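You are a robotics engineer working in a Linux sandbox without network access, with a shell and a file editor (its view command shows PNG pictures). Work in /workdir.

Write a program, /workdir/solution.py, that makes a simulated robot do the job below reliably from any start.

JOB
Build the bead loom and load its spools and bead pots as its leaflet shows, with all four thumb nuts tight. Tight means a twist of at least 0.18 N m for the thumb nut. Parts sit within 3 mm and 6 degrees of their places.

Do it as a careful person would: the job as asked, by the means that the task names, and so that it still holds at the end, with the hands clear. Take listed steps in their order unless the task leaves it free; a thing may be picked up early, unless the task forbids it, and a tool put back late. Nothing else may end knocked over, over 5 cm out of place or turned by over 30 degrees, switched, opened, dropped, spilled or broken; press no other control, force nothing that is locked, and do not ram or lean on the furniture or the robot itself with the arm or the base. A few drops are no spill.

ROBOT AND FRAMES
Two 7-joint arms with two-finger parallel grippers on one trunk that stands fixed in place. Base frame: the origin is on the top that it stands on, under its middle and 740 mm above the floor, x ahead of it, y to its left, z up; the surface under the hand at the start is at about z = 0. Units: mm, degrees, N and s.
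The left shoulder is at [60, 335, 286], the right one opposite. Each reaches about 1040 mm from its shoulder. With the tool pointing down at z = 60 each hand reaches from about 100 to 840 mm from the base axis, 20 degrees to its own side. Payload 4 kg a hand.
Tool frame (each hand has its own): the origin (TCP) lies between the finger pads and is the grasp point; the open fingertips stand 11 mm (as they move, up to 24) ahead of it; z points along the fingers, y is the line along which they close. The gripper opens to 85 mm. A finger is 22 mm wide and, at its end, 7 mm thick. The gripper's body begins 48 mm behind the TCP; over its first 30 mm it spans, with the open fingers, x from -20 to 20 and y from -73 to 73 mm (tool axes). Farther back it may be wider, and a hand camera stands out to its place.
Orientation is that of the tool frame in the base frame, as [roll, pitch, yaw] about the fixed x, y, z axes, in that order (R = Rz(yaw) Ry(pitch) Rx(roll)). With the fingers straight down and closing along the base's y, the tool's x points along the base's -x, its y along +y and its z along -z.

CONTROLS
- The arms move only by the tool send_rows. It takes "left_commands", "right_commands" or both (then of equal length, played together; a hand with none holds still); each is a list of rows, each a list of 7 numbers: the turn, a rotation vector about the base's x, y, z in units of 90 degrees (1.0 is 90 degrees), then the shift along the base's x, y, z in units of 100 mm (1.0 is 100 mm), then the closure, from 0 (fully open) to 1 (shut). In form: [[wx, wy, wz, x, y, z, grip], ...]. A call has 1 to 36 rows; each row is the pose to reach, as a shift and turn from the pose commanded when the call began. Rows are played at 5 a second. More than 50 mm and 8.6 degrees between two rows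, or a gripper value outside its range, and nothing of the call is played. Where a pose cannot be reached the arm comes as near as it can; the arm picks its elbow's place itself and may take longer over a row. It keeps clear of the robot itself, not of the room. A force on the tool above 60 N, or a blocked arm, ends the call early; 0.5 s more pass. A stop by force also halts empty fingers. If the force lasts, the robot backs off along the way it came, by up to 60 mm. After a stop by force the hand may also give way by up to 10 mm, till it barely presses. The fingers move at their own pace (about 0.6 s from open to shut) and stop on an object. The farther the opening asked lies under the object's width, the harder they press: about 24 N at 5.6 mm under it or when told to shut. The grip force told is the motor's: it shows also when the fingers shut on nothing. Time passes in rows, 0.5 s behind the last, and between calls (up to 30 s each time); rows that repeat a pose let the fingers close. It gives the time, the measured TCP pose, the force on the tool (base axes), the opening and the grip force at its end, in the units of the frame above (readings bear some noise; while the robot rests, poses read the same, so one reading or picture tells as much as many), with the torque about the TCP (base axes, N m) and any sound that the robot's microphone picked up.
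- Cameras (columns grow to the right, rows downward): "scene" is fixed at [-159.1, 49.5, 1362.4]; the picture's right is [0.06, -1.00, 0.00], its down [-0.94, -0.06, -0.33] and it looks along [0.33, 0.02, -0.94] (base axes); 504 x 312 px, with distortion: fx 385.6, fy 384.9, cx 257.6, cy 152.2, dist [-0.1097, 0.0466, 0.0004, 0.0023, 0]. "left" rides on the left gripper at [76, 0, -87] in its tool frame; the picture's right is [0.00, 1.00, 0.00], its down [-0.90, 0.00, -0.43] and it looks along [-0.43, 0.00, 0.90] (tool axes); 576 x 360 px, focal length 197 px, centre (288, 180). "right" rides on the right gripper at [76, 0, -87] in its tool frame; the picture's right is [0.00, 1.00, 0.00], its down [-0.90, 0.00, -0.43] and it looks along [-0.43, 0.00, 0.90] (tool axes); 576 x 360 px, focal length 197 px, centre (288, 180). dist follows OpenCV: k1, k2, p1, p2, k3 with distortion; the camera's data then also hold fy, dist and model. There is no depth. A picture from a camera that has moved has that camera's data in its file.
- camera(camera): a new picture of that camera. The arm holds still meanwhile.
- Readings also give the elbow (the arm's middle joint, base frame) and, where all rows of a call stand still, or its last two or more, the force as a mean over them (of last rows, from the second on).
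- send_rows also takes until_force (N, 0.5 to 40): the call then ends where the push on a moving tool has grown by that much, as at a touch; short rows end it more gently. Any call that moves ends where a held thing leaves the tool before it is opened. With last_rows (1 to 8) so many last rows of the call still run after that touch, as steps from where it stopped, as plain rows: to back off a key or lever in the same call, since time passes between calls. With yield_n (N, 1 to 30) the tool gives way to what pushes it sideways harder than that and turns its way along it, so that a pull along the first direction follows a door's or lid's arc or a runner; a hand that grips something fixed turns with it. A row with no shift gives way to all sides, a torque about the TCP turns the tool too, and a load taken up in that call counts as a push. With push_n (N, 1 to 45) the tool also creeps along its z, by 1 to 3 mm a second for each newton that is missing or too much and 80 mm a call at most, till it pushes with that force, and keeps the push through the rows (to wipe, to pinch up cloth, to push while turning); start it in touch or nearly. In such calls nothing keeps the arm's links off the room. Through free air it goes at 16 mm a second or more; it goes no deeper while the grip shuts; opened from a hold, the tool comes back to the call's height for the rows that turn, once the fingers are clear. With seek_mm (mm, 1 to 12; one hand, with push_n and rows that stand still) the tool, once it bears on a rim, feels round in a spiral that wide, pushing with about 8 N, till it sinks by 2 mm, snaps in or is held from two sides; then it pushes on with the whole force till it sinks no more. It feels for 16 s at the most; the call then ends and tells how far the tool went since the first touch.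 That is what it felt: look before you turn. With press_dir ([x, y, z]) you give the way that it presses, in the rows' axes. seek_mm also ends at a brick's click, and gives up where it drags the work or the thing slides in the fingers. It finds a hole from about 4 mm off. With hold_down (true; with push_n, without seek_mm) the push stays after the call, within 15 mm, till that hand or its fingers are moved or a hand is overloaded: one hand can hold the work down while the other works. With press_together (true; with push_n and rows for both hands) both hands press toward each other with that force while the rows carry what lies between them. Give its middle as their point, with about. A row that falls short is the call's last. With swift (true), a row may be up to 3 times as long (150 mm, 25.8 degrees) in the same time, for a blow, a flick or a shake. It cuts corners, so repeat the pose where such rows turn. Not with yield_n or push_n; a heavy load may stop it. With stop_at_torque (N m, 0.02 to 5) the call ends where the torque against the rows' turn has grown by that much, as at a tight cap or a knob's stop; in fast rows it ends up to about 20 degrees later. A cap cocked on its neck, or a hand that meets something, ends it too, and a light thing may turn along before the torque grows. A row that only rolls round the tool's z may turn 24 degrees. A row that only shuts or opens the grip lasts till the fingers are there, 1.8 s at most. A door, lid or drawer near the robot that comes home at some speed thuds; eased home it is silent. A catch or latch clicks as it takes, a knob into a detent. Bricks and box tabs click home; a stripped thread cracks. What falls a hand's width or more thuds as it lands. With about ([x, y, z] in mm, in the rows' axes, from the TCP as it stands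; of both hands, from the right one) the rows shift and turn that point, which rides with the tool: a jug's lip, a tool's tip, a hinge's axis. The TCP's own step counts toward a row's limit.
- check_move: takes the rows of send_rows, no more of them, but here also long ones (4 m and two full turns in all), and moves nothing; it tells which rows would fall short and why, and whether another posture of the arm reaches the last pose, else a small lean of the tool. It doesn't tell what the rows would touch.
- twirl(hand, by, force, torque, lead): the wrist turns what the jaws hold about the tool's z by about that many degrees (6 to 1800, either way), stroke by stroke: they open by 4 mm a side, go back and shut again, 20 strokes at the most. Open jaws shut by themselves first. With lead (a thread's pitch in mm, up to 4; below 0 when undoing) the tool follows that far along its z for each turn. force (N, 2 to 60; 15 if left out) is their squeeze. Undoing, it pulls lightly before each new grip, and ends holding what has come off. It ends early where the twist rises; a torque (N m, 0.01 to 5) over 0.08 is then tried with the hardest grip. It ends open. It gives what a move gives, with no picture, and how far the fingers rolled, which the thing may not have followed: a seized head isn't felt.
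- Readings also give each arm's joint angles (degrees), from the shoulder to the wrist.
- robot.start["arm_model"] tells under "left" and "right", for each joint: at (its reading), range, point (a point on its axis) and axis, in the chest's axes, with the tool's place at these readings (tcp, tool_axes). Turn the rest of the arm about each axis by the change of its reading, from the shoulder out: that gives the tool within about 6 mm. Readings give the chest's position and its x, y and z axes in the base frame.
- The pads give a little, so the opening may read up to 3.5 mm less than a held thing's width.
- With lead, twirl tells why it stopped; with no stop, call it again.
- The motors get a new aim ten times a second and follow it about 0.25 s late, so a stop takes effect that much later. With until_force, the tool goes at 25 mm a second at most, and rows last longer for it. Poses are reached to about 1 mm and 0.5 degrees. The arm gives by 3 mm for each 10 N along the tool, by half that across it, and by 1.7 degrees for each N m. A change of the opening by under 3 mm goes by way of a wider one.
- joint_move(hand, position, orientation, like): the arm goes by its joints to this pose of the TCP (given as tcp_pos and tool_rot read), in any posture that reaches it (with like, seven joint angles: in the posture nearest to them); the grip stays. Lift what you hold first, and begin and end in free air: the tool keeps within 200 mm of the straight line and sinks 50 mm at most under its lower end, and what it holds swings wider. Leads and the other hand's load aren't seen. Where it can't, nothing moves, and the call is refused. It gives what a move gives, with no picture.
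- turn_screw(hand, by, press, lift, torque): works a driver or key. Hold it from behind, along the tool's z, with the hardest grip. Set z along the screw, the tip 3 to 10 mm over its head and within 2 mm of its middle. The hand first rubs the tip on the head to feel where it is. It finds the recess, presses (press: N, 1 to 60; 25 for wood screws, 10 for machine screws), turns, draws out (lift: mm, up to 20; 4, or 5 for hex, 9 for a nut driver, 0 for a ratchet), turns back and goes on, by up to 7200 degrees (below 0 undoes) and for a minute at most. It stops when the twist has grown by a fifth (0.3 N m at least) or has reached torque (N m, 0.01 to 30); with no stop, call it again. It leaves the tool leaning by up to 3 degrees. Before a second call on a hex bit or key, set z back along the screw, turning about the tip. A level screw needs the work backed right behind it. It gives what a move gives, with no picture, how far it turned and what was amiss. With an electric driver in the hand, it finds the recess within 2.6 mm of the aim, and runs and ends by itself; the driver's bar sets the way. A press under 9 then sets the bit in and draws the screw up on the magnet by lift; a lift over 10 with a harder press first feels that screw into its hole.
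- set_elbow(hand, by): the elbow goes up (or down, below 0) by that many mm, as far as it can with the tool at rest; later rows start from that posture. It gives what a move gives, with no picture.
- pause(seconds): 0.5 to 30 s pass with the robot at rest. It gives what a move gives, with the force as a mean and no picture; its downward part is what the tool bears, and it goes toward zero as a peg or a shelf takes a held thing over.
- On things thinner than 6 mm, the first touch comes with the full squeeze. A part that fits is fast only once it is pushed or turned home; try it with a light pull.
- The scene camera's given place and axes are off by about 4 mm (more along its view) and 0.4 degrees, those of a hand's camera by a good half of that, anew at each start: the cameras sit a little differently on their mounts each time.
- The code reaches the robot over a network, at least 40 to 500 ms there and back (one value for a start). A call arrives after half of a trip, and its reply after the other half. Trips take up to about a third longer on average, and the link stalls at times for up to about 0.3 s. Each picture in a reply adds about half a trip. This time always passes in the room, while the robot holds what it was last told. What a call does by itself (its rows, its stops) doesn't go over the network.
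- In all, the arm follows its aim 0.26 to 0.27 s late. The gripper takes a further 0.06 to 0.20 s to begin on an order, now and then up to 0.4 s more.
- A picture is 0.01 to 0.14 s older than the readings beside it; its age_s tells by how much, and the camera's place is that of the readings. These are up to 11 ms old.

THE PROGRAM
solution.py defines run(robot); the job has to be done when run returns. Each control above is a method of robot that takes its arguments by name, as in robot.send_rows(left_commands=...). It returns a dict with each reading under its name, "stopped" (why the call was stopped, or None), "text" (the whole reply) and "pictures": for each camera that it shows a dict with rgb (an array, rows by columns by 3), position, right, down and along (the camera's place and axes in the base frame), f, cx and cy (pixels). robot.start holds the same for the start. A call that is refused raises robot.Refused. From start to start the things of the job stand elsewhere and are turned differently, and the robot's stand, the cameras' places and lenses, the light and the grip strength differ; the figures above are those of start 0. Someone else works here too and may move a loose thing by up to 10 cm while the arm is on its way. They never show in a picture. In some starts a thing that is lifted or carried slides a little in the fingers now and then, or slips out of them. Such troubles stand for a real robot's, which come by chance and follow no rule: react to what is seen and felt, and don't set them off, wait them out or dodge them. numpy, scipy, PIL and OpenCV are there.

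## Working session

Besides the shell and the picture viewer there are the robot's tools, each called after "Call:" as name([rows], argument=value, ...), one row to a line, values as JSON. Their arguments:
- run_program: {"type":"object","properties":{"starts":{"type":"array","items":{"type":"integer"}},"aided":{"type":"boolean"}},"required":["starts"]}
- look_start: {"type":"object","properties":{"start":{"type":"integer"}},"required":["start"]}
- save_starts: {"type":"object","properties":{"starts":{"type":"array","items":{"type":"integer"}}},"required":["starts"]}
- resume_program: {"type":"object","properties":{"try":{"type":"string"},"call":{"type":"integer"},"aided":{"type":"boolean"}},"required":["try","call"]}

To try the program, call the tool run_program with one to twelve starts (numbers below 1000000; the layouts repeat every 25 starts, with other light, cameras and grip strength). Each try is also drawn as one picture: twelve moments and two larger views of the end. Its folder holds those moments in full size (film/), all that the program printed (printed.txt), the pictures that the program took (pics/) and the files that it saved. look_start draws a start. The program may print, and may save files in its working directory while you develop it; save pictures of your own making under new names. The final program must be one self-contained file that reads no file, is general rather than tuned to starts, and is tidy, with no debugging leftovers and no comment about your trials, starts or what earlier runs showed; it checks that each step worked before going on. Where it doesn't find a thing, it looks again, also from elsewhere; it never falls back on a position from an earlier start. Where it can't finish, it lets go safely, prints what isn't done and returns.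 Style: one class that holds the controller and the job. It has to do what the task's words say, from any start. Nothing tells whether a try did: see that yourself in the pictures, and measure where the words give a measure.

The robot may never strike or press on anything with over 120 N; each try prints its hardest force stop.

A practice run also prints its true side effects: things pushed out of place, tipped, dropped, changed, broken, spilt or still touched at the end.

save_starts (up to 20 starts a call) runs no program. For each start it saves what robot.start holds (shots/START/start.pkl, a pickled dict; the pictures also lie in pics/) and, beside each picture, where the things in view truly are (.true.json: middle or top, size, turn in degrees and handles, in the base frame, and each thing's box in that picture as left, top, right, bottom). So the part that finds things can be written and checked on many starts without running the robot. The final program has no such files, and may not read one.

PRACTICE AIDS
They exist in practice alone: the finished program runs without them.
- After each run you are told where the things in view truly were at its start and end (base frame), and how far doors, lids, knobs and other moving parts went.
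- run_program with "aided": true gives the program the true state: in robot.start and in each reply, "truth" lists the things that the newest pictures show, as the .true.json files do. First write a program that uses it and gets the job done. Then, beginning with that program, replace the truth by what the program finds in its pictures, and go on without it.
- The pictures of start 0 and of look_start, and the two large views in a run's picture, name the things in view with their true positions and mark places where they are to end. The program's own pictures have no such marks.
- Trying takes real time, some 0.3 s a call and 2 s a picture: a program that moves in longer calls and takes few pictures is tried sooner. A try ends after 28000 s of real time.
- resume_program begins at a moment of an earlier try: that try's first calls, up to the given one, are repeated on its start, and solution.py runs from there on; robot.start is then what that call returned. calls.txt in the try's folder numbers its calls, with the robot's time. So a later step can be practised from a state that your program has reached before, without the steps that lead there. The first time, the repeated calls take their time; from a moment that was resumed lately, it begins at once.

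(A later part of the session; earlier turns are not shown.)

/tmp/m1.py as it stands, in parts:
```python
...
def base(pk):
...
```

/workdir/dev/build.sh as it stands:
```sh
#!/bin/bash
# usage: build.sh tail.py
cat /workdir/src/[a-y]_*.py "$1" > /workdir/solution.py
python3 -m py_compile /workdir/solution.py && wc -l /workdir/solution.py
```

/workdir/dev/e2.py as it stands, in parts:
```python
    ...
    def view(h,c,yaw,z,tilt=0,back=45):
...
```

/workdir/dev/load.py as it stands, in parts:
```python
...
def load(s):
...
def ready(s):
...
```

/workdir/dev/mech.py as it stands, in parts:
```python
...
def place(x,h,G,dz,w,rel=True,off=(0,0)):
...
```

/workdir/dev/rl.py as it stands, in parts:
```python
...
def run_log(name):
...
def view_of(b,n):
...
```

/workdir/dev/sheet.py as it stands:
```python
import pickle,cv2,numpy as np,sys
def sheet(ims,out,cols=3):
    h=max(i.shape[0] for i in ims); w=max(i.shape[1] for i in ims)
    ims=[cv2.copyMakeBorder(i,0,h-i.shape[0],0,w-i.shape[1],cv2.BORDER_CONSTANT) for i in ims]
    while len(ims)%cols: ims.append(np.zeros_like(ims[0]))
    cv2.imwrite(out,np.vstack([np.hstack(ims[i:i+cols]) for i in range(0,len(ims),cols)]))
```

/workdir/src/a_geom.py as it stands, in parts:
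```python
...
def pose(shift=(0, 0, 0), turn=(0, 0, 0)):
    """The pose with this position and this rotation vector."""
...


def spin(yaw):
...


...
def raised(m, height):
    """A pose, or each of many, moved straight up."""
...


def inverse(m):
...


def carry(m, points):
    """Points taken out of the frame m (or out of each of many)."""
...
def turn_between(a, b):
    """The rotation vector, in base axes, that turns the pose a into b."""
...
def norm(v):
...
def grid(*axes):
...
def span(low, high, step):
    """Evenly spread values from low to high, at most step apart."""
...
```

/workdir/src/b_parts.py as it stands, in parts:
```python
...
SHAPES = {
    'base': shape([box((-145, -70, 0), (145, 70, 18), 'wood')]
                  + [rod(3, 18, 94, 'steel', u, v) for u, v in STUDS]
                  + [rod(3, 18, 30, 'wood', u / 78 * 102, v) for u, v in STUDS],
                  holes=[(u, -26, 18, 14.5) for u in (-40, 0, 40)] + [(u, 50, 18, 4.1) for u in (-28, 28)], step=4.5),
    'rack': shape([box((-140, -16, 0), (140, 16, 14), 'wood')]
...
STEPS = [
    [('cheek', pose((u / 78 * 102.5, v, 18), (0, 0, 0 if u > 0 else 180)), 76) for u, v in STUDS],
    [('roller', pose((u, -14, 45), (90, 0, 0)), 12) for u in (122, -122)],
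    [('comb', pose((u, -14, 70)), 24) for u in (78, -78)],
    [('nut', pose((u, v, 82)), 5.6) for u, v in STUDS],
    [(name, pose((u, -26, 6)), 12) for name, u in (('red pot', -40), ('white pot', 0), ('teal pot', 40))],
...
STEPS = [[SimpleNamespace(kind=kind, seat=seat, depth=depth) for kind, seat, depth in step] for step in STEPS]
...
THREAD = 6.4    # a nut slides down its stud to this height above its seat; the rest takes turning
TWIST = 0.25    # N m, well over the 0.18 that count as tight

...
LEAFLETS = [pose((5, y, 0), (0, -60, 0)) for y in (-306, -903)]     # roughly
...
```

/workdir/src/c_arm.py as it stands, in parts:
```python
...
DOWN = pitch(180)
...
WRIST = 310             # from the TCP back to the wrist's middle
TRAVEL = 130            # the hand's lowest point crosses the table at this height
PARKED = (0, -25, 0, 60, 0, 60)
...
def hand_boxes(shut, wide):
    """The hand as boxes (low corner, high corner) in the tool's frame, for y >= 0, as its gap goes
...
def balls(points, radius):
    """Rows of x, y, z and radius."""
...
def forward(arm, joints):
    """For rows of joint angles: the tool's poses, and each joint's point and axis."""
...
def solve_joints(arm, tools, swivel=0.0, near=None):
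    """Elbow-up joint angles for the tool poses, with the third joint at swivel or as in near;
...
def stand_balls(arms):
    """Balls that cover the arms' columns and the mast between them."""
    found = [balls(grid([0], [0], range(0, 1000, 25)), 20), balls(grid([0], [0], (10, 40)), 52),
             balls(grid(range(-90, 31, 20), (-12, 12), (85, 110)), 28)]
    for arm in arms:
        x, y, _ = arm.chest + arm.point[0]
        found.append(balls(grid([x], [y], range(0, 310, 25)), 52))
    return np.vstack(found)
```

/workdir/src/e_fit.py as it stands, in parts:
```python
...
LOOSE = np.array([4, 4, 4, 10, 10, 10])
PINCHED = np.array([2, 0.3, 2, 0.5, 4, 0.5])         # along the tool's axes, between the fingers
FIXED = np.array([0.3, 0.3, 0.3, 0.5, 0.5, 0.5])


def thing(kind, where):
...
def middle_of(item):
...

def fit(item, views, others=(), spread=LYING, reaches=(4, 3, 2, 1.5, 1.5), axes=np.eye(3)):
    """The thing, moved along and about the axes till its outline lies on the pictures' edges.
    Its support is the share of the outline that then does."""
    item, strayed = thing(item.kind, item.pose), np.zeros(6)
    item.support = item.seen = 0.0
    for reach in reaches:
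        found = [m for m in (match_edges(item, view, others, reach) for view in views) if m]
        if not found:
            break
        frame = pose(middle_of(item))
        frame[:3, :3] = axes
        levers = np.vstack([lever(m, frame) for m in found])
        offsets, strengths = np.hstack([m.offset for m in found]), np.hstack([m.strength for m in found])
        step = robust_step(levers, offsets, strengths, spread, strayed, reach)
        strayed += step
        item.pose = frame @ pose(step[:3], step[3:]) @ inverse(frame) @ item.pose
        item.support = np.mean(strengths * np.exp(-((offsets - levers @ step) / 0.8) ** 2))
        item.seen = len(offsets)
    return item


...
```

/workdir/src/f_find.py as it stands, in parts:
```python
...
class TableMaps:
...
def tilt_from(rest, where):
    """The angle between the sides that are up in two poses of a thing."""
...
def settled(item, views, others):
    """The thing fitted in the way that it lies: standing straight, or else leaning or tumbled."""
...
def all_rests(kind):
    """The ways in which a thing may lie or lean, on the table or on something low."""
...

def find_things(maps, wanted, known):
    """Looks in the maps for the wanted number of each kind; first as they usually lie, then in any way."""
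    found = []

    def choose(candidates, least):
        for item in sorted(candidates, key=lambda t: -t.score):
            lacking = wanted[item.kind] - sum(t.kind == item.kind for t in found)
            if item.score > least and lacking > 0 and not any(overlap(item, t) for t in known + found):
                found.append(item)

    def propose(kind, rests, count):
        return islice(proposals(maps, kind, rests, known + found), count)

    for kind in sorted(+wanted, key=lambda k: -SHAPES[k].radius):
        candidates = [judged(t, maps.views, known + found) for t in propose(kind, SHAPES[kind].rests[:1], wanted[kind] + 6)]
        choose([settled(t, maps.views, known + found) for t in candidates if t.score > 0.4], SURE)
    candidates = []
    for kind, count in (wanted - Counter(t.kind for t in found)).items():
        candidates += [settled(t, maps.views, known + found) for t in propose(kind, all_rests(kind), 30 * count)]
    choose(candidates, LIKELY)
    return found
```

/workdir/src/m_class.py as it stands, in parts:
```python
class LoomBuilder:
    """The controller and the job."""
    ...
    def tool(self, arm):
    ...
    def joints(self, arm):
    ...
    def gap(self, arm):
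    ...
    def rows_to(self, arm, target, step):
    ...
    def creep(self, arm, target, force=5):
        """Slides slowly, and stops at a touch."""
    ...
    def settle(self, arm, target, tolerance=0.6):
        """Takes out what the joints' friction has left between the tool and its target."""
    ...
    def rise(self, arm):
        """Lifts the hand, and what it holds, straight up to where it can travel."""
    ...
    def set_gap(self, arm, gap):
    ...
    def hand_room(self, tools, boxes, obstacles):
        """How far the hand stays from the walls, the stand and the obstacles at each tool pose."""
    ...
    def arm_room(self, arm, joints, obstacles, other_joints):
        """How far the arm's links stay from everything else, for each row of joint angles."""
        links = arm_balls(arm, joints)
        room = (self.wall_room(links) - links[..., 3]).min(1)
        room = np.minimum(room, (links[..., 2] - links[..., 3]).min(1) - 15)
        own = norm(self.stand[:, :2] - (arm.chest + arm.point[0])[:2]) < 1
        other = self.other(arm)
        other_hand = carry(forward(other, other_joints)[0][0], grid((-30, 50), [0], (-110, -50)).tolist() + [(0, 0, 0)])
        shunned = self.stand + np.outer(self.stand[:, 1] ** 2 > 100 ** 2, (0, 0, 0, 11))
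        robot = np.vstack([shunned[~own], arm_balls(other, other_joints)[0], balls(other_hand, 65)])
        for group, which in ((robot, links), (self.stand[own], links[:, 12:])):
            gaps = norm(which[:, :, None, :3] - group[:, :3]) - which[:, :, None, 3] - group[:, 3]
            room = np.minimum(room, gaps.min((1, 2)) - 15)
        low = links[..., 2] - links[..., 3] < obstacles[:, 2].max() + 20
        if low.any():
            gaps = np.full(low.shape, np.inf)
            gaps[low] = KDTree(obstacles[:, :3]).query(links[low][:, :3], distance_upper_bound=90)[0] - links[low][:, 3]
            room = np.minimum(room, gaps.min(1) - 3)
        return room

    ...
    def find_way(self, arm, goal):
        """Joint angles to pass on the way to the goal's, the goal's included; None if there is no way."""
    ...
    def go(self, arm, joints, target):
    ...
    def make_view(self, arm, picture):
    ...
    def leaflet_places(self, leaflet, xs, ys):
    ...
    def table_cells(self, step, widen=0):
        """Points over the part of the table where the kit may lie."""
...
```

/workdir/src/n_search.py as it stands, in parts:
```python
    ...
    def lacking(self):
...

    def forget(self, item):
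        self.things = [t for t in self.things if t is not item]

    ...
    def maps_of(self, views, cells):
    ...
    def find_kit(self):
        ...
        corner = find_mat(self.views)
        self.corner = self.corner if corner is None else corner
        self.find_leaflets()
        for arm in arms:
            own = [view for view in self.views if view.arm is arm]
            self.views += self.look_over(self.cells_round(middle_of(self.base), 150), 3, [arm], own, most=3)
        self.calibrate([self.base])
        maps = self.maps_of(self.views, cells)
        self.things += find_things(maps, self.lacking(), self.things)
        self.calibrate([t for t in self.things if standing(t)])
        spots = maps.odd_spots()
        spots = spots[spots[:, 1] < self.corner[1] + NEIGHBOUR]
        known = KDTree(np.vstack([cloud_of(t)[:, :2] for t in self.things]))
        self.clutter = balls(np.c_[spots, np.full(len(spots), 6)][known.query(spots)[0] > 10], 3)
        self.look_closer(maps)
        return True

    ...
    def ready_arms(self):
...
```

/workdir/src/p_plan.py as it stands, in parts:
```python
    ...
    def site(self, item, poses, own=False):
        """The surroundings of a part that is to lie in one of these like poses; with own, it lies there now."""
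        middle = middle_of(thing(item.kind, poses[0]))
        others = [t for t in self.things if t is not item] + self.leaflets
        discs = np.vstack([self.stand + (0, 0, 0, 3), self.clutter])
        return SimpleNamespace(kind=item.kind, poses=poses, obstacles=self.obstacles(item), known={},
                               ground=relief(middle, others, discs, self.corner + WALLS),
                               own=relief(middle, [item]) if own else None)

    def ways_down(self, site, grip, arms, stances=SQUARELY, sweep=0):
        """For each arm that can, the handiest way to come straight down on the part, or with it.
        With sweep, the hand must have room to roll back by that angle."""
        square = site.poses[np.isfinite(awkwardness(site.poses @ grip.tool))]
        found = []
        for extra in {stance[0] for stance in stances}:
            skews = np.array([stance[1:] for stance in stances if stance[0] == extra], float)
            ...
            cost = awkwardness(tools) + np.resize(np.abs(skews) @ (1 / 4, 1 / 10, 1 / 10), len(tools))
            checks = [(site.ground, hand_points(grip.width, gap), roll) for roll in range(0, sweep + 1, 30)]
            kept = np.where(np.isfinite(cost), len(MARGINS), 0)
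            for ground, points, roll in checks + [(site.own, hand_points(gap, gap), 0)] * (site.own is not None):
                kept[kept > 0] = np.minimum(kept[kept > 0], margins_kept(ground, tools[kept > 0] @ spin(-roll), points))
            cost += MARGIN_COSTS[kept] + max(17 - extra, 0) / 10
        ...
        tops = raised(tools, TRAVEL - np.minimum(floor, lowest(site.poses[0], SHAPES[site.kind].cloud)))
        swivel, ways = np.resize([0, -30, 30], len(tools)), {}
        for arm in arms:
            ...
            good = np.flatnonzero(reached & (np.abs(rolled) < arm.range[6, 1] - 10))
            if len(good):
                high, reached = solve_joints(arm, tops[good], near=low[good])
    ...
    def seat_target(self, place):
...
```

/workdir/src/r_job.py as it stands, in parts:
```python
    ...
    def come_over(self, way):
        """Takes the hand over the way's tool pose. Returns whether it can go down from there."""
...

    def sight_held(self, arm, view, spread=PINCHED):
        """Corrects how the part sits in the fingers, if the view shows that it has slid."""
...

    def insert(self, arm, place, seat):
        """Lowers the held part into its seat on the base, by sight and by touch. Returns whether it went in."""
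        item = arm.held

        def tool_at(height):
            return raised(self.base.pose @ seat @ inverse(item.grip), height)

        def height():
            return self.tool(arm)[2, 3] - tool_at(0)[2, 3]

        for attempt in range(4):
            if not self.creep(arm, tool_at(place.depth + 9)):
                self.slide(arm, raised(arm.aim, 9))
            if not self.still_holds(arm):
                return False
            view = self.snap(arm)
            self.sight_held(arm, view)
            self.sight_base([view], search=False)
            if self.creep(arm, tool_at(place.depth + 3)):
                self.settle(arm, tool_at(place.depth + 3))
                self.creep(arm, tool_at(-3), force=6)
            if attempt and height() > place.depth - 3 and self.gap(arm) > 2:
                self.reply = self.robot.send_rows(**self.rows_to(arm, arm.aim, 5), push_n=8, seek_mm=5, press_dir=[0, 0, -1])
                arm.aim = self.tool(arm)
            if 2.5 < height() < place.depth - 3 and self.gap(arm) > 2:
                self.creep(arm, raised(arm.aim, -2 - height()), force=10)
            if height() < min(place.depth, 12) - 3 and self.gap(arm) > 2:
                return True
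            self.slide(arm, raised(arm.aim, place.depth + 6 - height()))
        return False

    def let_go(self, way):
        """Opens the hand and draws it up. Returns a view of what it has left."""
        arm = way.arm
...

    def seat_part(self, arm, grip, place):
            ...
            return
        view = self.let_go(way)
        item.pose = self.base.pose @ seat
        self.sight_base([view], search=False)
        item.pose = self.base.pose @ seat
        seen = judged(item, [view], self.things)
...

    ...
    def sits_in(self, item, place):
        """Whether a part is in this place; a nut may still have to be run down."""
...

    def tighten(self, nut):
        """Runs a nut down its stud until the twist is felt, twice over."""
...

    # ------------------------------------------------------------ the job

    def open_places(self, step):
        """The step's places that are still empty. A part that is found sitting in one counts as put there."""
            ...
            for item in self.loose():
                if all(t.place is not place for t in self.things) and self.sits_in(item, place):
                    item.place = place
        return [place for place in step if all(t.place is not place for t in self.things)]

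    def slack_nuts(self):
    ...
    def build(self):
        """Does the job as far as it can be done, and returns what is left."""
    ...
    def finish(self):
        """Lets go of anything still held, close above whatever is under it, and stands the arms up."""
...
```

View /workdir/v/a.png

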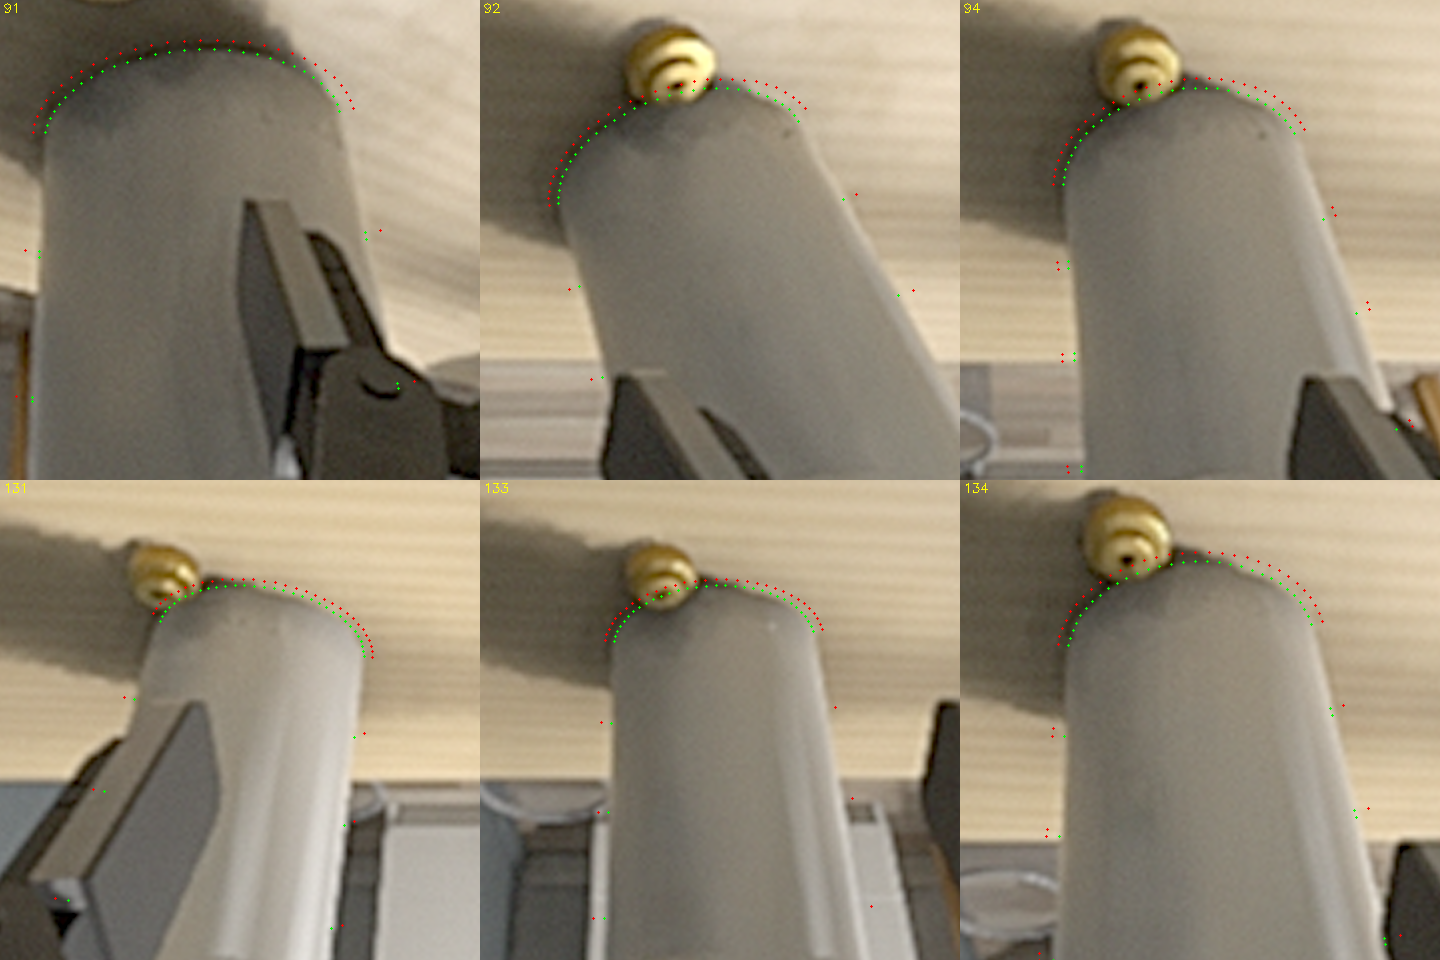

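```bash
cd /workdir && cp -r src /tmp/src_020 && python3 - <<'EOF'
import re
def sub(path, old, new, count=1):
    s=open(path).read(); assert s.count(old)>=1, (path, old); open(path,'w').write(s.replace(old,new) if count==0 else s.replace(old,new,count))
def between(path, a, b, new):
    s=open(path).read(); i=s.index(a); j=s.index(b,i); open(path,'w').write(s[:i]+new+s[j:])

# stand
sub('src/c_arm.py', "        found.append(balls(grid([x], [y], range(0, 310, 25)), 52))\n",
    "        found += [balls(grid([x], [y], range(0, 160, 20)), COLUMN), balls(grid([x], [y], range(180, 310, 25)), COLUMN + 5)]\n")
sub('src/c_arm.py', "TRAVEL = 130 ", "COLUMN = 47             # the radius of an arm's column\nTRAVEL = 130 ")
sub('src/m_class.py', "np.outer(self.stand[:, 1] ** 2 > 100 ** 2, (0, 0, 0, 11))", "np.outer(np.abs(self.stand[:, 1]) > 100, (0, 0, 0, 11))")
sub('src/p_plan.py', "        discs = np.vstack([self.stand + (0, 0, 0, 3), self.clutter])\n",
    "        discs = np.vstack([self.stand + (0, 0, 0, 3), self.clutter])\n        discs[np.flatnonzero(np.abs(self.stand[:, 1]) > 100), 3] = COLUMN\n")
# ways_down: sweep forward, and room at the top
sub('src/p_plan.py', "With sweep, the hand must have room to roll back by that angle.", "With sweep, the hand must have room to roll on clockwise by that angle.")
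sub('src/p_plan.py', "for roll in range(0, sweep + 1, 30)]", "for roll in (span(-30, sweep + 30, 30) if sweep else [0])]")
sub('src/p_plan.py', "tools[kept > 0] @ spin(-roll), points))", "tools[kept > 0] @ spin(roll), points))")
between('src/p_plan.py', "        swivel, ways = np.resize", "            if len(good):",
'''        clear = self.hand_room(tops, hand_boxes(grip.width, gap.max()), self.stand[:0]) > -4
        swivel, ways = np.resize([0, -30, 30], len(tools)), {}
        for arm in arms:
            low, reached = solve_joints(arm, tools, swivel)
            if sweep:
                ends = low[:, 6:] + np.array([0, sweep]) * np.sign(arm.axis[6] @ arm.tool_axes[2])
                reached &= np.abs(ends).max(1) < arm.range[6, 1] - 45
            good = np.flatnonzero(reached & clear)
''')
sub('src/e_fit.py', "PINCHED = np.array([2, 0.3, 2, 0.5, 4, 0.5])         # along the tool's axes, between the fingers\nFIXED = np.array([0.3, 0.3, 0.3, 0.5, 0.5, 0.5])\n", "")
sub('src/e_fit.py', ", reaches=(4, 3, 2, 1.5, 1.5), axes=np.eye(3)):\n    \"\"\"The thing, moved along and about the axes till", ", reaches=(4, 3, 2, 1.5, 1.5)):\n    \"\"\"The thing, moved till")
sub('src/e_fit.py', "        frame[:3, :3] = axes\n", "")
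sub('src/b_parts.py', "TWIST = 0.25 ", "RUN_DOWN = 1800     # degrees by which a nut can be turned briskly, of about 2160\nTWIST = 0.25 ")

between('src/r_job.py', "    def sight_held(", "    def let_go(", '''    def insert(self, arm, place, seat):
        """Lowers the held part into its seat on the base, by sight and by touch. Returns whether it went in.
        A part that has slid in the fingers stops higher, so it counts as in only once it is well past the mouth."""
        item = arm.held

        def tool_at(height):
            return raised(self.base.pose @ seat @ inverse(item.grip), height)

        def height():
            return self.tool(arm)[2, 3] - tool_at(0)[2, 3]

        for _ in range(2):
            self.creep(arm, tool_at(place.depth + 22))
            if not self.still_holds(arm):
                return False
            item.pose = self.tool(arm) @ item.grip
            self.sight_base([self.snap(arm)], search=False)
            if self.creep(arm, tool_at(place.depth + 18)):
                self.settle(arm, tool_at(place.depth + 18))
                if self.creep(arm, tool_at(place.depth + 2.5), force=4):
                    self.settle(arm, tool_at(place.depth + 2.5))
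                    self.creep(arm, tool_at(-3), force=6)
            if height() > place.depth - 3 and self.gap(arm) > 2:
                self.reply = self.robot.send_rows(**self.rows_to(arm, arm.aim, 5), push_n=8, seek_mm=5, press_dir=[0, 0, -1])
                arm.aim = self.tool(arm)
            if 2.5 < height() < place.depth - 3 and self.gap(arm) > 2:
                self.creep(arm, raised(arm.aim, -2 - height()), force=10)
            if height() < place.depth - 3 and self.gap(arm) > 2:
                return True
            self.slide(arm, raised(arm.aim, place.depth + 22 - height()), step=10)
        return False

''')
sub('src/r_job.py', "        view = self.let_go(way)\n        item.pose = self.base.pose @ seat\n        self.sight_base([view], search=False)\n",
    "        view = self.let_go(way)\n        self.sight_base([view], search=False)\n")
between('src/r_job.py', "    def tighten(", "    # ------------------------------------------------------------ the job", '''    def come_round(self, nut):
        """Sets the open fingers round a nut on its stud, the wrist wound back. Returns the way, with how far the wrist can roll."""
        grip = SimpleNamespace(tool=pose((0, 0, 33.6 - THREAD)) @ DOWN, held=np.zeros(3), width=25.7)
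        for _ in range(5):
            site, before = self.site(nut, self.seat_target(nut.place).poses), self.base.pose
            for sweep in (225, 135, 45):
                ways = self.ways_down(site, grip, self.ready_arms(), [(13, 0, 0, 0)], sweep)
                if ways:
                    break
            else:
                break
            way = min(ways.values(), key=lambda w: w.cost)
            arm, way.sweep = way.arm, sweep
            if not self.come_over(way):
                continue
            self.set_gap(arm, way.gap)
            if self.sight_base([self.snap(arm)]) and norm(carry(self.base.pose - before, nut.place.seat[None, :3, 3]))[0] < 8:
                way.tool = self.base.pose @ inverse(before) @ way.tool
                if self.creep(arm, way.tool):
                    self.settle(arm, way.tool)
                    return way
                self.failures.append((arm, way.tool))
                self.rise(arm)
        return None

    def roll(self, arm, gap, angle, **guard):
        """Sets the gap, then rolls the hand clockwise by the angle. Returns how far it went."""
        arm.closure, before = float(1 - gap / 85), self.joints(arm)[6]
        turns = np.linspace(0, angle, int(abs(angle) / 23) + 2)
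        rows = [[*map(float, arm.aim[:3, 2] * turn / 90), 0.0, 0.0, 0.0, arm.closure] for turn in turns]
        self.reply = self.robot.send_rows(**{arm.hand + '_commands': rows}, **guard)
        arm.aim = self.tool(arm) if self.reply['stopped'] else arm.aim @ spin(angle)
        return abs(self.joints(arm)[6] - before) if self.reply['stopped'] else angle

    def wind_back(self, way):
        """Opens the fingers and rolls the hand back to where it came round the nut."""
        arm = way.arm
        angle = (turn_between(way.tool, arm.aim) @ way.tool[:3, 2] + 45) % 360 - 45
        self.roll(arm, way.gap, -angle)
        if not self.reply['stopped'] and norm((self.tool(arm) - way.tool)[:3, 3]) > 1.2:
            self.settle(arm, way.tool, 0.9)
        return not self.reply['stopped']

    def tighten(self, nut):
        """Runs a nut down its stud, briskly at first, and goes on until the twist stays at what counts as tight."""
        way = self.come_round(nut)
        if way is None:
            return
        arm, brisk, stops = way.arm, True, 0
        for _ in range(3 * RUN_DOWN // way.sweep):
            if brisk and nut.turned + way.sweep <= RUN_DOWN:
                nut.turned += self.roll(arm, 0, way.sweep, stop_at_torque=TWIST / 2)
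                brisk = not self.reply['stopped']
            else:
                self.reply = self.robot.twirl(hand=arm.hand, by=way.sweep - 20, force=15, torque=TWIST)
                arm.aim, rolled = self.tool(arm), self.reply['fingers rolled']
                nut.turned += rolled
                stops = stops + 1 if 'twist' in (self.reply['stopped'] or '') else 0
                nut.tight = stops > 1 and rolled < 30
            if nut.tight or not self.wind_back(way):
                break
        self.set_gap(arm, way.gap)
        self.creep(arm, raised(arm.aim, 20), force=10)
        self.rise(arm)
        nut.pose = self.base.pose @ raised(nut.place.seat, max(THREAD - nut.turned / 340, 0))

''')
# guesses at seats
sub('src/f_find.py', "def find_things(maps, wanted, known):", "def find_things(maps, wanted, known, guesses=()):")
sub('src/f_find.py', '''first as they usually lie, then in any way."""''', '''first as they usually lie, then in any way\n    and where they are guessed to be."""''')
sub('src/f_find.py', "for t in propose(kind, all_rests(kind), 30 * count)]", "\n                       for t in [*propose(kind, all_rests(kind), 30 * count), *(t for t in guesses if t.kind == kind)]]")
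sub('src/f_find.py', "candidates += [settled(t, maps.views, known + found) \n", "candidates += [settled(t, maps.views, known + found)\n")
sub('src/n_search.py', "        self.things += find_things(maps, self.lacking(), self.things)\n        return maps\n",
'''        guesses = [thing(place.kind, self.base.pose @ raised(place.seat, height)) for step in STEPS for place in self.empty(step)
                   for height in span(0, place.depth + THREAD, 6)]
        guesses = [t for t in guesses if region.query(middle_of(t)[:2])[0] < 25]
        self.things += find_things(maps, self.lacking(), self.things, guesses)
        return maps
''')
sub('src/n_search.py', "    def forget(self, item):", '''    def empty(self, places):
        return [place for place in places if all(t.place is not place for t in self.things)]

    def forget(self, item):''')
sub('src/r_job.py', "                if all(t.place is not place for t in self.things) and self.sits_in(item, place):", "                if self.empty([place]) and self.sits_in(item, place):")
sub('src/r_job.py', "        return [place for place in step if all(t.place is not place for t in self.things)]", "        return self.empty(step)")
EOF
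cat > dev/job_tail.py <<'EOF'


def run(robot):
    import pickle, time, traceback, resource, json, os
    np.set_printoptions(precision=1, suppress=True, linewidth=200)
    log, lines, t0 = [], [], time.time()
    R = lambda v, n=1: np.round(np.asarray(v, float), n).tolist()
    PLACES = [p for step in STEPS for p in step]
    def say(*a):
        lines.append(f"{b.reply['clock']:.0f} " + ' '.join(str(x) for x in a)); open('trace.txt', 'a').write(lines[-1] + '\n')
    def desc(t): return f"{t.kind}{R(middle_of(t),0)}t{tilt_from(SHAPES[t.kind].rests[0], t.pose):.0f}"
    def state():
        return dict(clock=b.reply['clock'], corner=b.corner, leaflets=b.leaflets, clutter=b.clutter, arm_model=start['arm_model'], reply={k: v for k, v in b.reply.items() if k not in ('pictures', 'truth')},
                    things=[dict(vars(t), place=[p is t.place for p in PLACES].index(True) if t.place else None) for t in b.things], failures=[(a.hand, t) for a, t in b.failures],
                    arms={h: {k: getattr(a, k) for k in ('mount', 'tint', 'calibrated', 'parked', 'closure', 'aim')} for h, a in b.arms.items()})
    class B(LoomBuilder):
        def snap(self, arm):
            o = self.robot.camera(camera=arm.hand); p = dict(o['pictures'][arm.hand]); view = self.make_view(arm, p)
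            p['rgb'] = cv2.imencode('.png', p['rgb'])[1]
            pickle.dump(dict(hand=arm.hand, pic=p, why=traceback.extract_stack()[-2].name, clock=self.reply['clock'], mount=arm.mount, tint=arm.tint, corner=self.corner, arm_model=start['arm_model'],
                            last={k: v for k, v in self.reply.items() if k not in ('pictures', 'truth', 'text')}, truth=o.get('truth'),
                            things=[dict(kind=t.kind, pose=t.pose, seated=bool(t.place), held=t is arm.held, grip=getattr(t, 'grip', None)) for t in self.things]), open('views.pkl', 'ab'))
            log.append(0); view.n = len(log) - 1
            if arm.held and o.get('truth'):
                m = middle_of(thing(arm.held.kind, view.tool @ arm.held.grip)); d = min((np.array(t['centre']) - m for t in o['truth']), key=norm)
                if 2.5 < norm(d) < 30: say('  TRUE SLIDE', view.n, R(d))
            return view
        def find_room(self): return True if saved else super().find_room()
        def find_kit(self):
            if saved: return True
            r = super().find_kit(); say('kit', r, self.corner, len(self.views), dict(self.lacking()), [a.hand for a in self.ready_arms()], f'cpu {time.process_time():.0f} wall {time.time()-t0:.0f}'); return r
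        def plan(self, places):
            pickle.dump(state(), open('states.pkl', 'ab'))
            t = time.process_time(); p = super().plan(places); tl = lambda T: np.degrees(np.arccos(min(1, -T[2, 2])))
            say('PLAN', places[0].kind + ' NONE' if p is None else f"{desc(p.item)} {p.take.arm.hand} c{p.cost:.0f}=g{p.grip.cost}+{p.take.cost:.0f}+{p.put.cost:.0f} t{tl(p.take.tool):.0f}/{tl(p.put.tool):.0f} gap{p.take.gap:.0f} {'seat' + str(R(p.target.place.seat[:2,3],0)) if p.target.place else 'STAGE'}", f'{time.process_time()-t:.0f}s w{time.time()-t0:.0f}'); return p
        def slide(self, arm, target, step=25.0, **g):
            r = super().slide(arm, target, step, **g); who = [f.name for f in traceback.extract_stack()[-4:-1] if f.name not in ('creep', 'slide')][-1]; miss = (self.tool(arm) - target)[:3, 3]
            if not r and not (who == 'insert' and 1 < miss[2] < 4.2 and 'changed' in (self.reply['stopped'] or '')): say('  slide', who, (self.reply['stopped'] or '').split(': ', 1)[-1][:30], 'miss', R(miss), 'F', self.reply[arm.hand + '_wrist_force'], 'gap', self.gap(arm))
            return r
        def travel(self, arm, joints, target=None):
            r = super().travel(arm, joints, target)
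            if not r: say('  TRAVEL FAILED', arm.hand, R(self.joints(arm), 0), R(joints, 0), (self.reply['stopped'] or '')[:80], 'way', self.find_way(arm, joints) is not None)
            return r
        def can_slide(self, arm, target):
            r = super().can_slide(arm, target)
            if not r: say('  CANNOT SLIDE', self.robot.check_move(**self.rows_to(arm, target, 25))['text'][:200])
            return r
        def pick_up(self, item, grip, way):
            r = super().pick_up(item, grip, way)
            if not r: say('  PICK FAILED')
            return r
        def still_holds(self, arm):
            if arm.held and self.gap(arm) < 2: say('  DROPPED', arm.held.kind, 'at', R(self.tool(arm)[:3, 3], 0), 'had gap', arm.held.width, 'in', traceback.extract_stack()[-2].name)
            return super().still_holds(arm)
        def sight_base(self, views, search=True):
            p = self.base.pose; r = super().sight_base(views, search)
            if (search and not r) or norm((self.base.pose - p)[:3, 3]) > 1.2: say('  base', r, R((self.base.pose - p)[:2, 3]), R(turn_between(p, self.base.pose)[2], 2))
            return r
        def search(self, cells, *a, **k):
            before = {id(t): (t, desc(t), middle_of(t)) for t in self.things}; n = len(log); r = super().search(cells, *a, **k); after = {id(t): (t, desc(t)) for t in self.things}
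            say('  SEARCH', R(cells.mean(0)[:2], 0) if len(cells) else None, len(cells), f'views {n}-{len(log)-1}', 'gone', [d for i, (t, d, _) in before.items() if i not in after], 'new', [d + f' {t.score:.2f}' for i, (t, d) in after.items() if i not in before],
                'moved', [before[i][1] + '>' + d for i, (t, d) in after.items() if i in before and norm(before[i][2] - middle_of(t)) > 1.5 and not t.place and t is not self.base]); return r
        def insert(self, arm, place, seat):
            r = super().insert(arm, place, seat)
            if not r: say('  INSERT FAILED')
            return r
        def roll(self, arm, gap, angle, **g):
            r = super().roll(arm, gap, angle, **g)
            if self.reply['stopped'] or (gap == 0 and self.rolls % 4 == 0): say('  roll', arm.hand, R(angle, 0), R(r, 0), (self.reply['stopped'] or '')[:90], R(self.tool(arm)[:3, 3]), R(self.joints(arm), 0), 'F', self.reply[arm.hand + '_wrist_force'], 'T', self.reply[arm.hand + '_wrist_torque'][2], 'gap', self.gap(arm))
            self.rolls += gap == 0
            return r
        def tighten(self, nut):
            pickle.dump(state(), open('states.pkl', 'ab')); self.rolls = 0
            super().tighten(nut); say('  tight' if nut.tight else '  NOT TIGHT', nut.turned)
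    plain_judged = judged
    def traced(item, views, *a, **k):
        r = plain_judged(item, views, *a, **k); who = traceback.extract_stack()[-2].name
        if who in ('pick_up', 'seat_part', 'inspect') or (who == 'sight_base' and r.score < 0.4 and r.seen > 150):
            d = middle_of(r) - middle_of(item)
            if r.score < 0.5 or norm(d) > 1.3 or who != 'pick_up': say('  seen', who, getattr(views[0], 'n', None), f'{r.score:.2f}={r.support:.2f}x{r.colour:.2f} n{r.seen}', R(d[:2]), R(turn_between(item.pose, r.pose)[2]))
        return r
    globals()['judged'] = traced
    saved, start = None, robot.start
    if start['clock'] > 1:
        f, states = open(open('/workdir/dev/resume.txt').read().strip() + '/states.pkl', 'rb'), []
        while f.peek(): states.append(pickle.load(f))
        saved = min(states, key=lambda s: abs(s['clock'] - start['clock'])); start = {**saved['reply'], **start, 'arm_model': saved['arm_model']}
    class Spy:
        def __getattr__(s, name): return start if name == 'start' else getattr(robot, name)
        def twirl(s, **k):
            o = robot.twirl(**k); h = k['hand']; say('  twirl', k['by'], o['fingers rolled'], o['strokes'], (o['stopped'] or '')[:40], 'to', o[h + '_tcp_pos'], R(o[h + '_joint angles'], 0), 'from q7', R(b.reply[h + '_joint angles'][6], 0)); return o
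        def send_rows(s, **k):
            o = robot.send_rows(**k)
            if 'seek_mm' in k: say('  SEEK', (o['stopped'] or '')[:100], [l[-30:] for l in o['text'].split('\n') if 'first touch' in l])
            return o
    b = B(Spy())
    if saved:
        b.corner, b.leaflets, b.clutter = saved['corner'], saved['leaflets'], saved['clutter']
        b.things = [SimpleNamespace(**dict(t, place=None if t['place'] is None else PLACES[t['place']])) for t in saved['things']]; b.base = b.things[0]
        for h, a in b.arms.items(): vars(a).update(saved['arms'][h])
        say('resumed', saved['clock'])
    try:
        left = b.build()
        b.finish()
        print('LEFT', left); say('LEFT', left)
    except Exception:
        print(traceback.format_exc()[-900:]); say(traceback.format_exc())
    pickle.dump(state(), open('states.pkl', 'ab'))
    print(f'cpu {time.process_time():.0f} wall {time.time()-t0:.0f} rss {resource.getrusage(0).ru_maxrss//1024}', dict(Counter(w for l in lines for w in ('TRAVEL FAILED', 'PICK FAILED', 'INSERT FAILED', 'SEARCH', 'STAGE', 'SEEK', 'TRUE SLIDE', 'DROPPED', 'CANNOT') if w in l)))
EOF
bash dev/build.sh dev/job_tail.py
cat > dev/u6.py <<'EOF'
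exec(open('/workdir/dev/rl.py').read())
import resource
b=run_log('020_start6'); v=view_of(b,134); 
for h in ('left','right'): b.arms[h].calibrated=True
b.things=[thing(t['kind'],t['pose']) for t in b.final]; b.base=b.things[0]
for t,f in zip(b.things,b.final):
    if f['seated']: t.place=[p for s in STEPS for p in s if p.kind==t.kind and b.sits_in(t,p)][0]
b.leaflets=[t for leaflet in LEAFLETS for t in b.leaflet_places(leaflet, [-10], (-20, 20))]
t=time.time(); p=b.plan(b.open_places(STEPS[3])); print(time.time()-t, p and (p.cost,p.take.arm.hand,p.take.tool,p.take.gap,p.target.poses[0]))
for nut in b.slack_nuts():
    grip = SimpleNamespace(tool=pose((0, 0, 33.6 - THREAD)) @ DOWN, held=np.zeros(3), width=25.7)
    site=b.site(nut,b.seat_target(nut.place).poses); t=time.time()
    w=b.ways_down(site,grip,b.ready_arms(),[(13,0,0,0)],225); print(time.time()-t,{h:(x.cost,x.joints,x.tool[:3,3]) for h,x in w.items()})
print(resource.getrusage(0).ru_maxrss//1024)
EOF
python3 dev/u6.py
```

```text
1973 /workdir/solution.py
3.910473346710205 (np.float64(45.26539919595929), 'left', array([[ -0.47,  -0.45,  -0.76, 132.01],
       [ -0.31,   0.89,  -0.34, 360.02],
       [  0.83,   0.07,  -0.56,  26.9 ],
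       [  0.  ,   0.  ,   0.  ,   1.  ]]), np.float64(42.7), array([[  0.  ,   0.  ,   1.  , 112.  ],
       [  0.  ,   1.  ,   0.  , 645.56],
       [ -1.  ,   0.  ,   0.  ,  15.78],
       [  0.  ,   0.  ,   0.  ,   1.  ]]))
0.12430238723754883 {'left': (np.float64(0.7726629827234119), array([   1.62,   13.13,    0.  ,  123.63,   -0.  ,   43.25, -106.7 ]), array([370.79, 319.86, 115.6 ]))}
0.12273597717285156 {'left': (np.float64(0.7746349255989806), array([   2.22,    3.67,    0.  ,  135.85,   -0.  ,   40.48, -107.29]), array([290.79, 319.73, 115.6 ])), 'right': (np.float64(1.0838553765925145), array([ 70.33,  63.1 ,   0.  ,  28.64,   0.  ,  88.25, 109.76]), array([290.79, 319.73, 115.6 ]))}
0.10667705535888672 {'left': (np.float64(0.7826491938490359), array([ -25.38,   16.68,    0.  ,  118.32,   -0.  ,   45.  , -109.69]), array([370.55, 475.86, 115.6 ]))}
186
```

```bash
cd /workdir && cat > dev/e9.py <<'EOF'


def run(robot):
    b = LoomBuilder(robot); b.find_room()
    for hand in ('left', 'right'):
        arm = b.arms[hand]; s = np.sign(arm.axis[6] @ arm.tool_axes[2])
        q = solve_joints(arm, np.array([pose((300, 300, 200)) @ DOWN]))[0][0]; q[6] = -110 * s
        tool = forward(arm, q)[0][0]; b.go(arm, q, tool); way = SimpleNamespace(arm=arm, tool=tool, gap=39)
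        for k in range(3):
            t = b.reply['clock']; b.roll(arm, 0, 225, stop_at_torque=0.12); print(hand, b.reply['stopped'], b.joints(arm), b.tool(arm)[:3, 3], round(b.reply['clock'] - t, 1))
            b.wind_back(way); print('   ', b.joints(arm), b.tool(arm)[:3, 3], round(b.reply['clock'] - t, 1))
EOF
bash dev/build.sh dev/e9.py
```

```text
1875 /workdir/solution.py
```

Call:
run_program(starts=[6], aided=true)

```text
start 6: the program ran to its end; ended at 82 s after 17 calls; force stops 0; side effects: none; picture: runs/021_start6/film.png
truly, at the start (base frame, mm): loom base middle [343.0, 404.0, 47.0], turned -89.0 degrees; loom cheek middle [306.0, 671.0, 26.0], turned 107.0 degrees; loom cheek middle [226.0, 211.0, 26.0], turned 110.0 degrees; loom cheek middle [308.0, 193.0, 26.0], turned -12.0 degrees; warp roller middle [302.0, 597.0, 12.0], turned -84.0 degrees; comb bar middle [189.0, 661.0, 10.0], turned 94.0 degrees; spool pin middle [524.0, 672.0, 31.0], turned 25.0 degrees; warp roller middle [132.0, 91.0, 12.0], turned 63.0 degrees; comb bar middle [341.0, 130.0, 10.0], turned -81.0 degrees; spool pin middle [454.0, 68.0, 31.0], turned 84.0 degrees; blue thread spool middle [454.0, 214.0, 18.0], turned 51.0 degrees; yellow thread spool middle [483.0, 575.0, 18.0], turned -67.0 degrees; red bead pot middle [465.0, 349.0, 16.0], turned -116.0 degrees; white bead pot middle [390.0, 206.0, 16.0], turned -99.0 degrees; teal bead pot middle [452.0, 459.0, 16.0], turned -79.0 degrees; thumb nut middle [171.0, 352.0, 8.0], turned 80.0 degrees
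truly, at the end (base frame, mm): loom base middle [343.0, 404.0, 47.0], turned -89.0 degrees; loom cheek middle [306.0, 671.0, 26.0], turned 107.0 degrees; loom cheek middle [226.0, 211.0, 26.0], turned 110.0 degrees; loom cheek middle [308.0, 193.0, 26.0], turned -12.0 degrees; warp roller middle [302.0, 597.0, 12.0], turned -84.0 degrees; comb bar middle [189.0, 661.0, 10.0], turned 94.0 degrees; spool pin middle [524.0, 672.0, 31.0], turned 25.0 degrees; warp roller middle [132.0, 91.0, 12.0], turned 63.0 degrees; comb bar middle [341.0, 130.0, 10.0], turned -81.0 degrees; spool pin middle [454.0, 68.0, 31.0], turned 84.0 degrees; blue thread spool middle [454.0, 214.0, 18.0], turned 51.0 degrees; yellow thread spool middle [483.0, 575.0, 18.0], turned -67.0 degrees; red bead pot middle [465.0, 349.0, 16.0], turned -116.0 degrees; white bead pot middle [390.0, 206.0, 16.0], turned -99.0 degrees; teal bead pot middle [452.0, 459.0, 16.0], turned -79.0 degrees; thumb nut middle [171.0, 352.0, 8.0], turned 80.0 degrees
left None [ 1.100e+01 -8.000e-01  4.100e+00  1.296e+02  1.000e-01  5.080e+01
  1.150e+02] [299.7 300.  199.9] 5.9
    [   8.    -0.5    1.2  129.3    0.    51.  -110.1] [300.4 299.6 199.9] 11.3
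left None [ 8.600e+00 -4.000e-01  2.000e+00  1.292e+02 -1.000e-01  5.120e+01
  1.153e+02] [300.4 300.1 200. ] 5.4
    [   6.3   -0.6   -0.2  129.5   -0.3   51.  -109.6] [299.1 300.1 199.8] 10.8
left None [ 7.000e+00 -5.000e-01  1.000e-01  1.293e+02  0.000e+00  5.110e+01
  1.152e+02] [299.8 299.4 200.1] 5.4
    [ 5.100e+00 -3.000e-01 -1.800e+00  1.291e+02  1.000e-01  5.130e+01
 -1.103e+02] [300.2 299.9 200.3] 10.8
right None [  78.    60.1   38.4   31.9  -32.8   93.5 -104.8] [300.  300.4 199.9] 5.7
    [ 61.   62.4 -39.3  29.3  34.4  93.9 100.2] [300.5 299.9 200. ] 10.9
right None [  75.7   59.4   28.2   30.8  -24.    92.7 -107.9] [299.7 300.4 200.4] 5.2
    [ 62.5  61.3 -30.3  29.1  26.2  93.  102.6] [300.6 300.  200.5] 10.4
right None [  76.4   59.5   30.9   31.3  -26.2   92.8 -106.8] [300.1 299.6 199.6] 5.3
    [ 61.2  62.3 -38.5  29.3  33.7  93.8 100.1] [300.3 300.4 200. ] 10.6
```

```bash
cd /workdir && free -m && cat > dev/u7.py <<'EOF'
exec(open('/workdir/dev/load.py').read())
import resource
rss=lambda:resource.getrusage(0).ru_maxrss//1024
print(rss()); b=ready(5); b.start_views=None
for v in b.views: del v.raw
print(rss(),len(b.views)); b.things=b.things[:1]; t=time.process_time()
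maps=b.maps_of(b.views,b.table_cells(30)); print(rss())
f=find_things(maps,b.lacking(),b.things); print(rss(),len(f),len(maps.layers),time.process_time()-t)
EOF
python3 dev/u7.py; python3 -c "import cv2,os;print(cv2.getNumThreads(),os.environ.get('OMP_NUM_THREADS'),os.environ.get('OPENBLAS_NUM_THREADS'))"
```

```text
               total        used        free      shared  buff/cache   available
Mem:            3984         313        3590          13         304        3671
Swap:              0           0           0
96
178 16
200
291 20 15 19.842579705
2 None None
```

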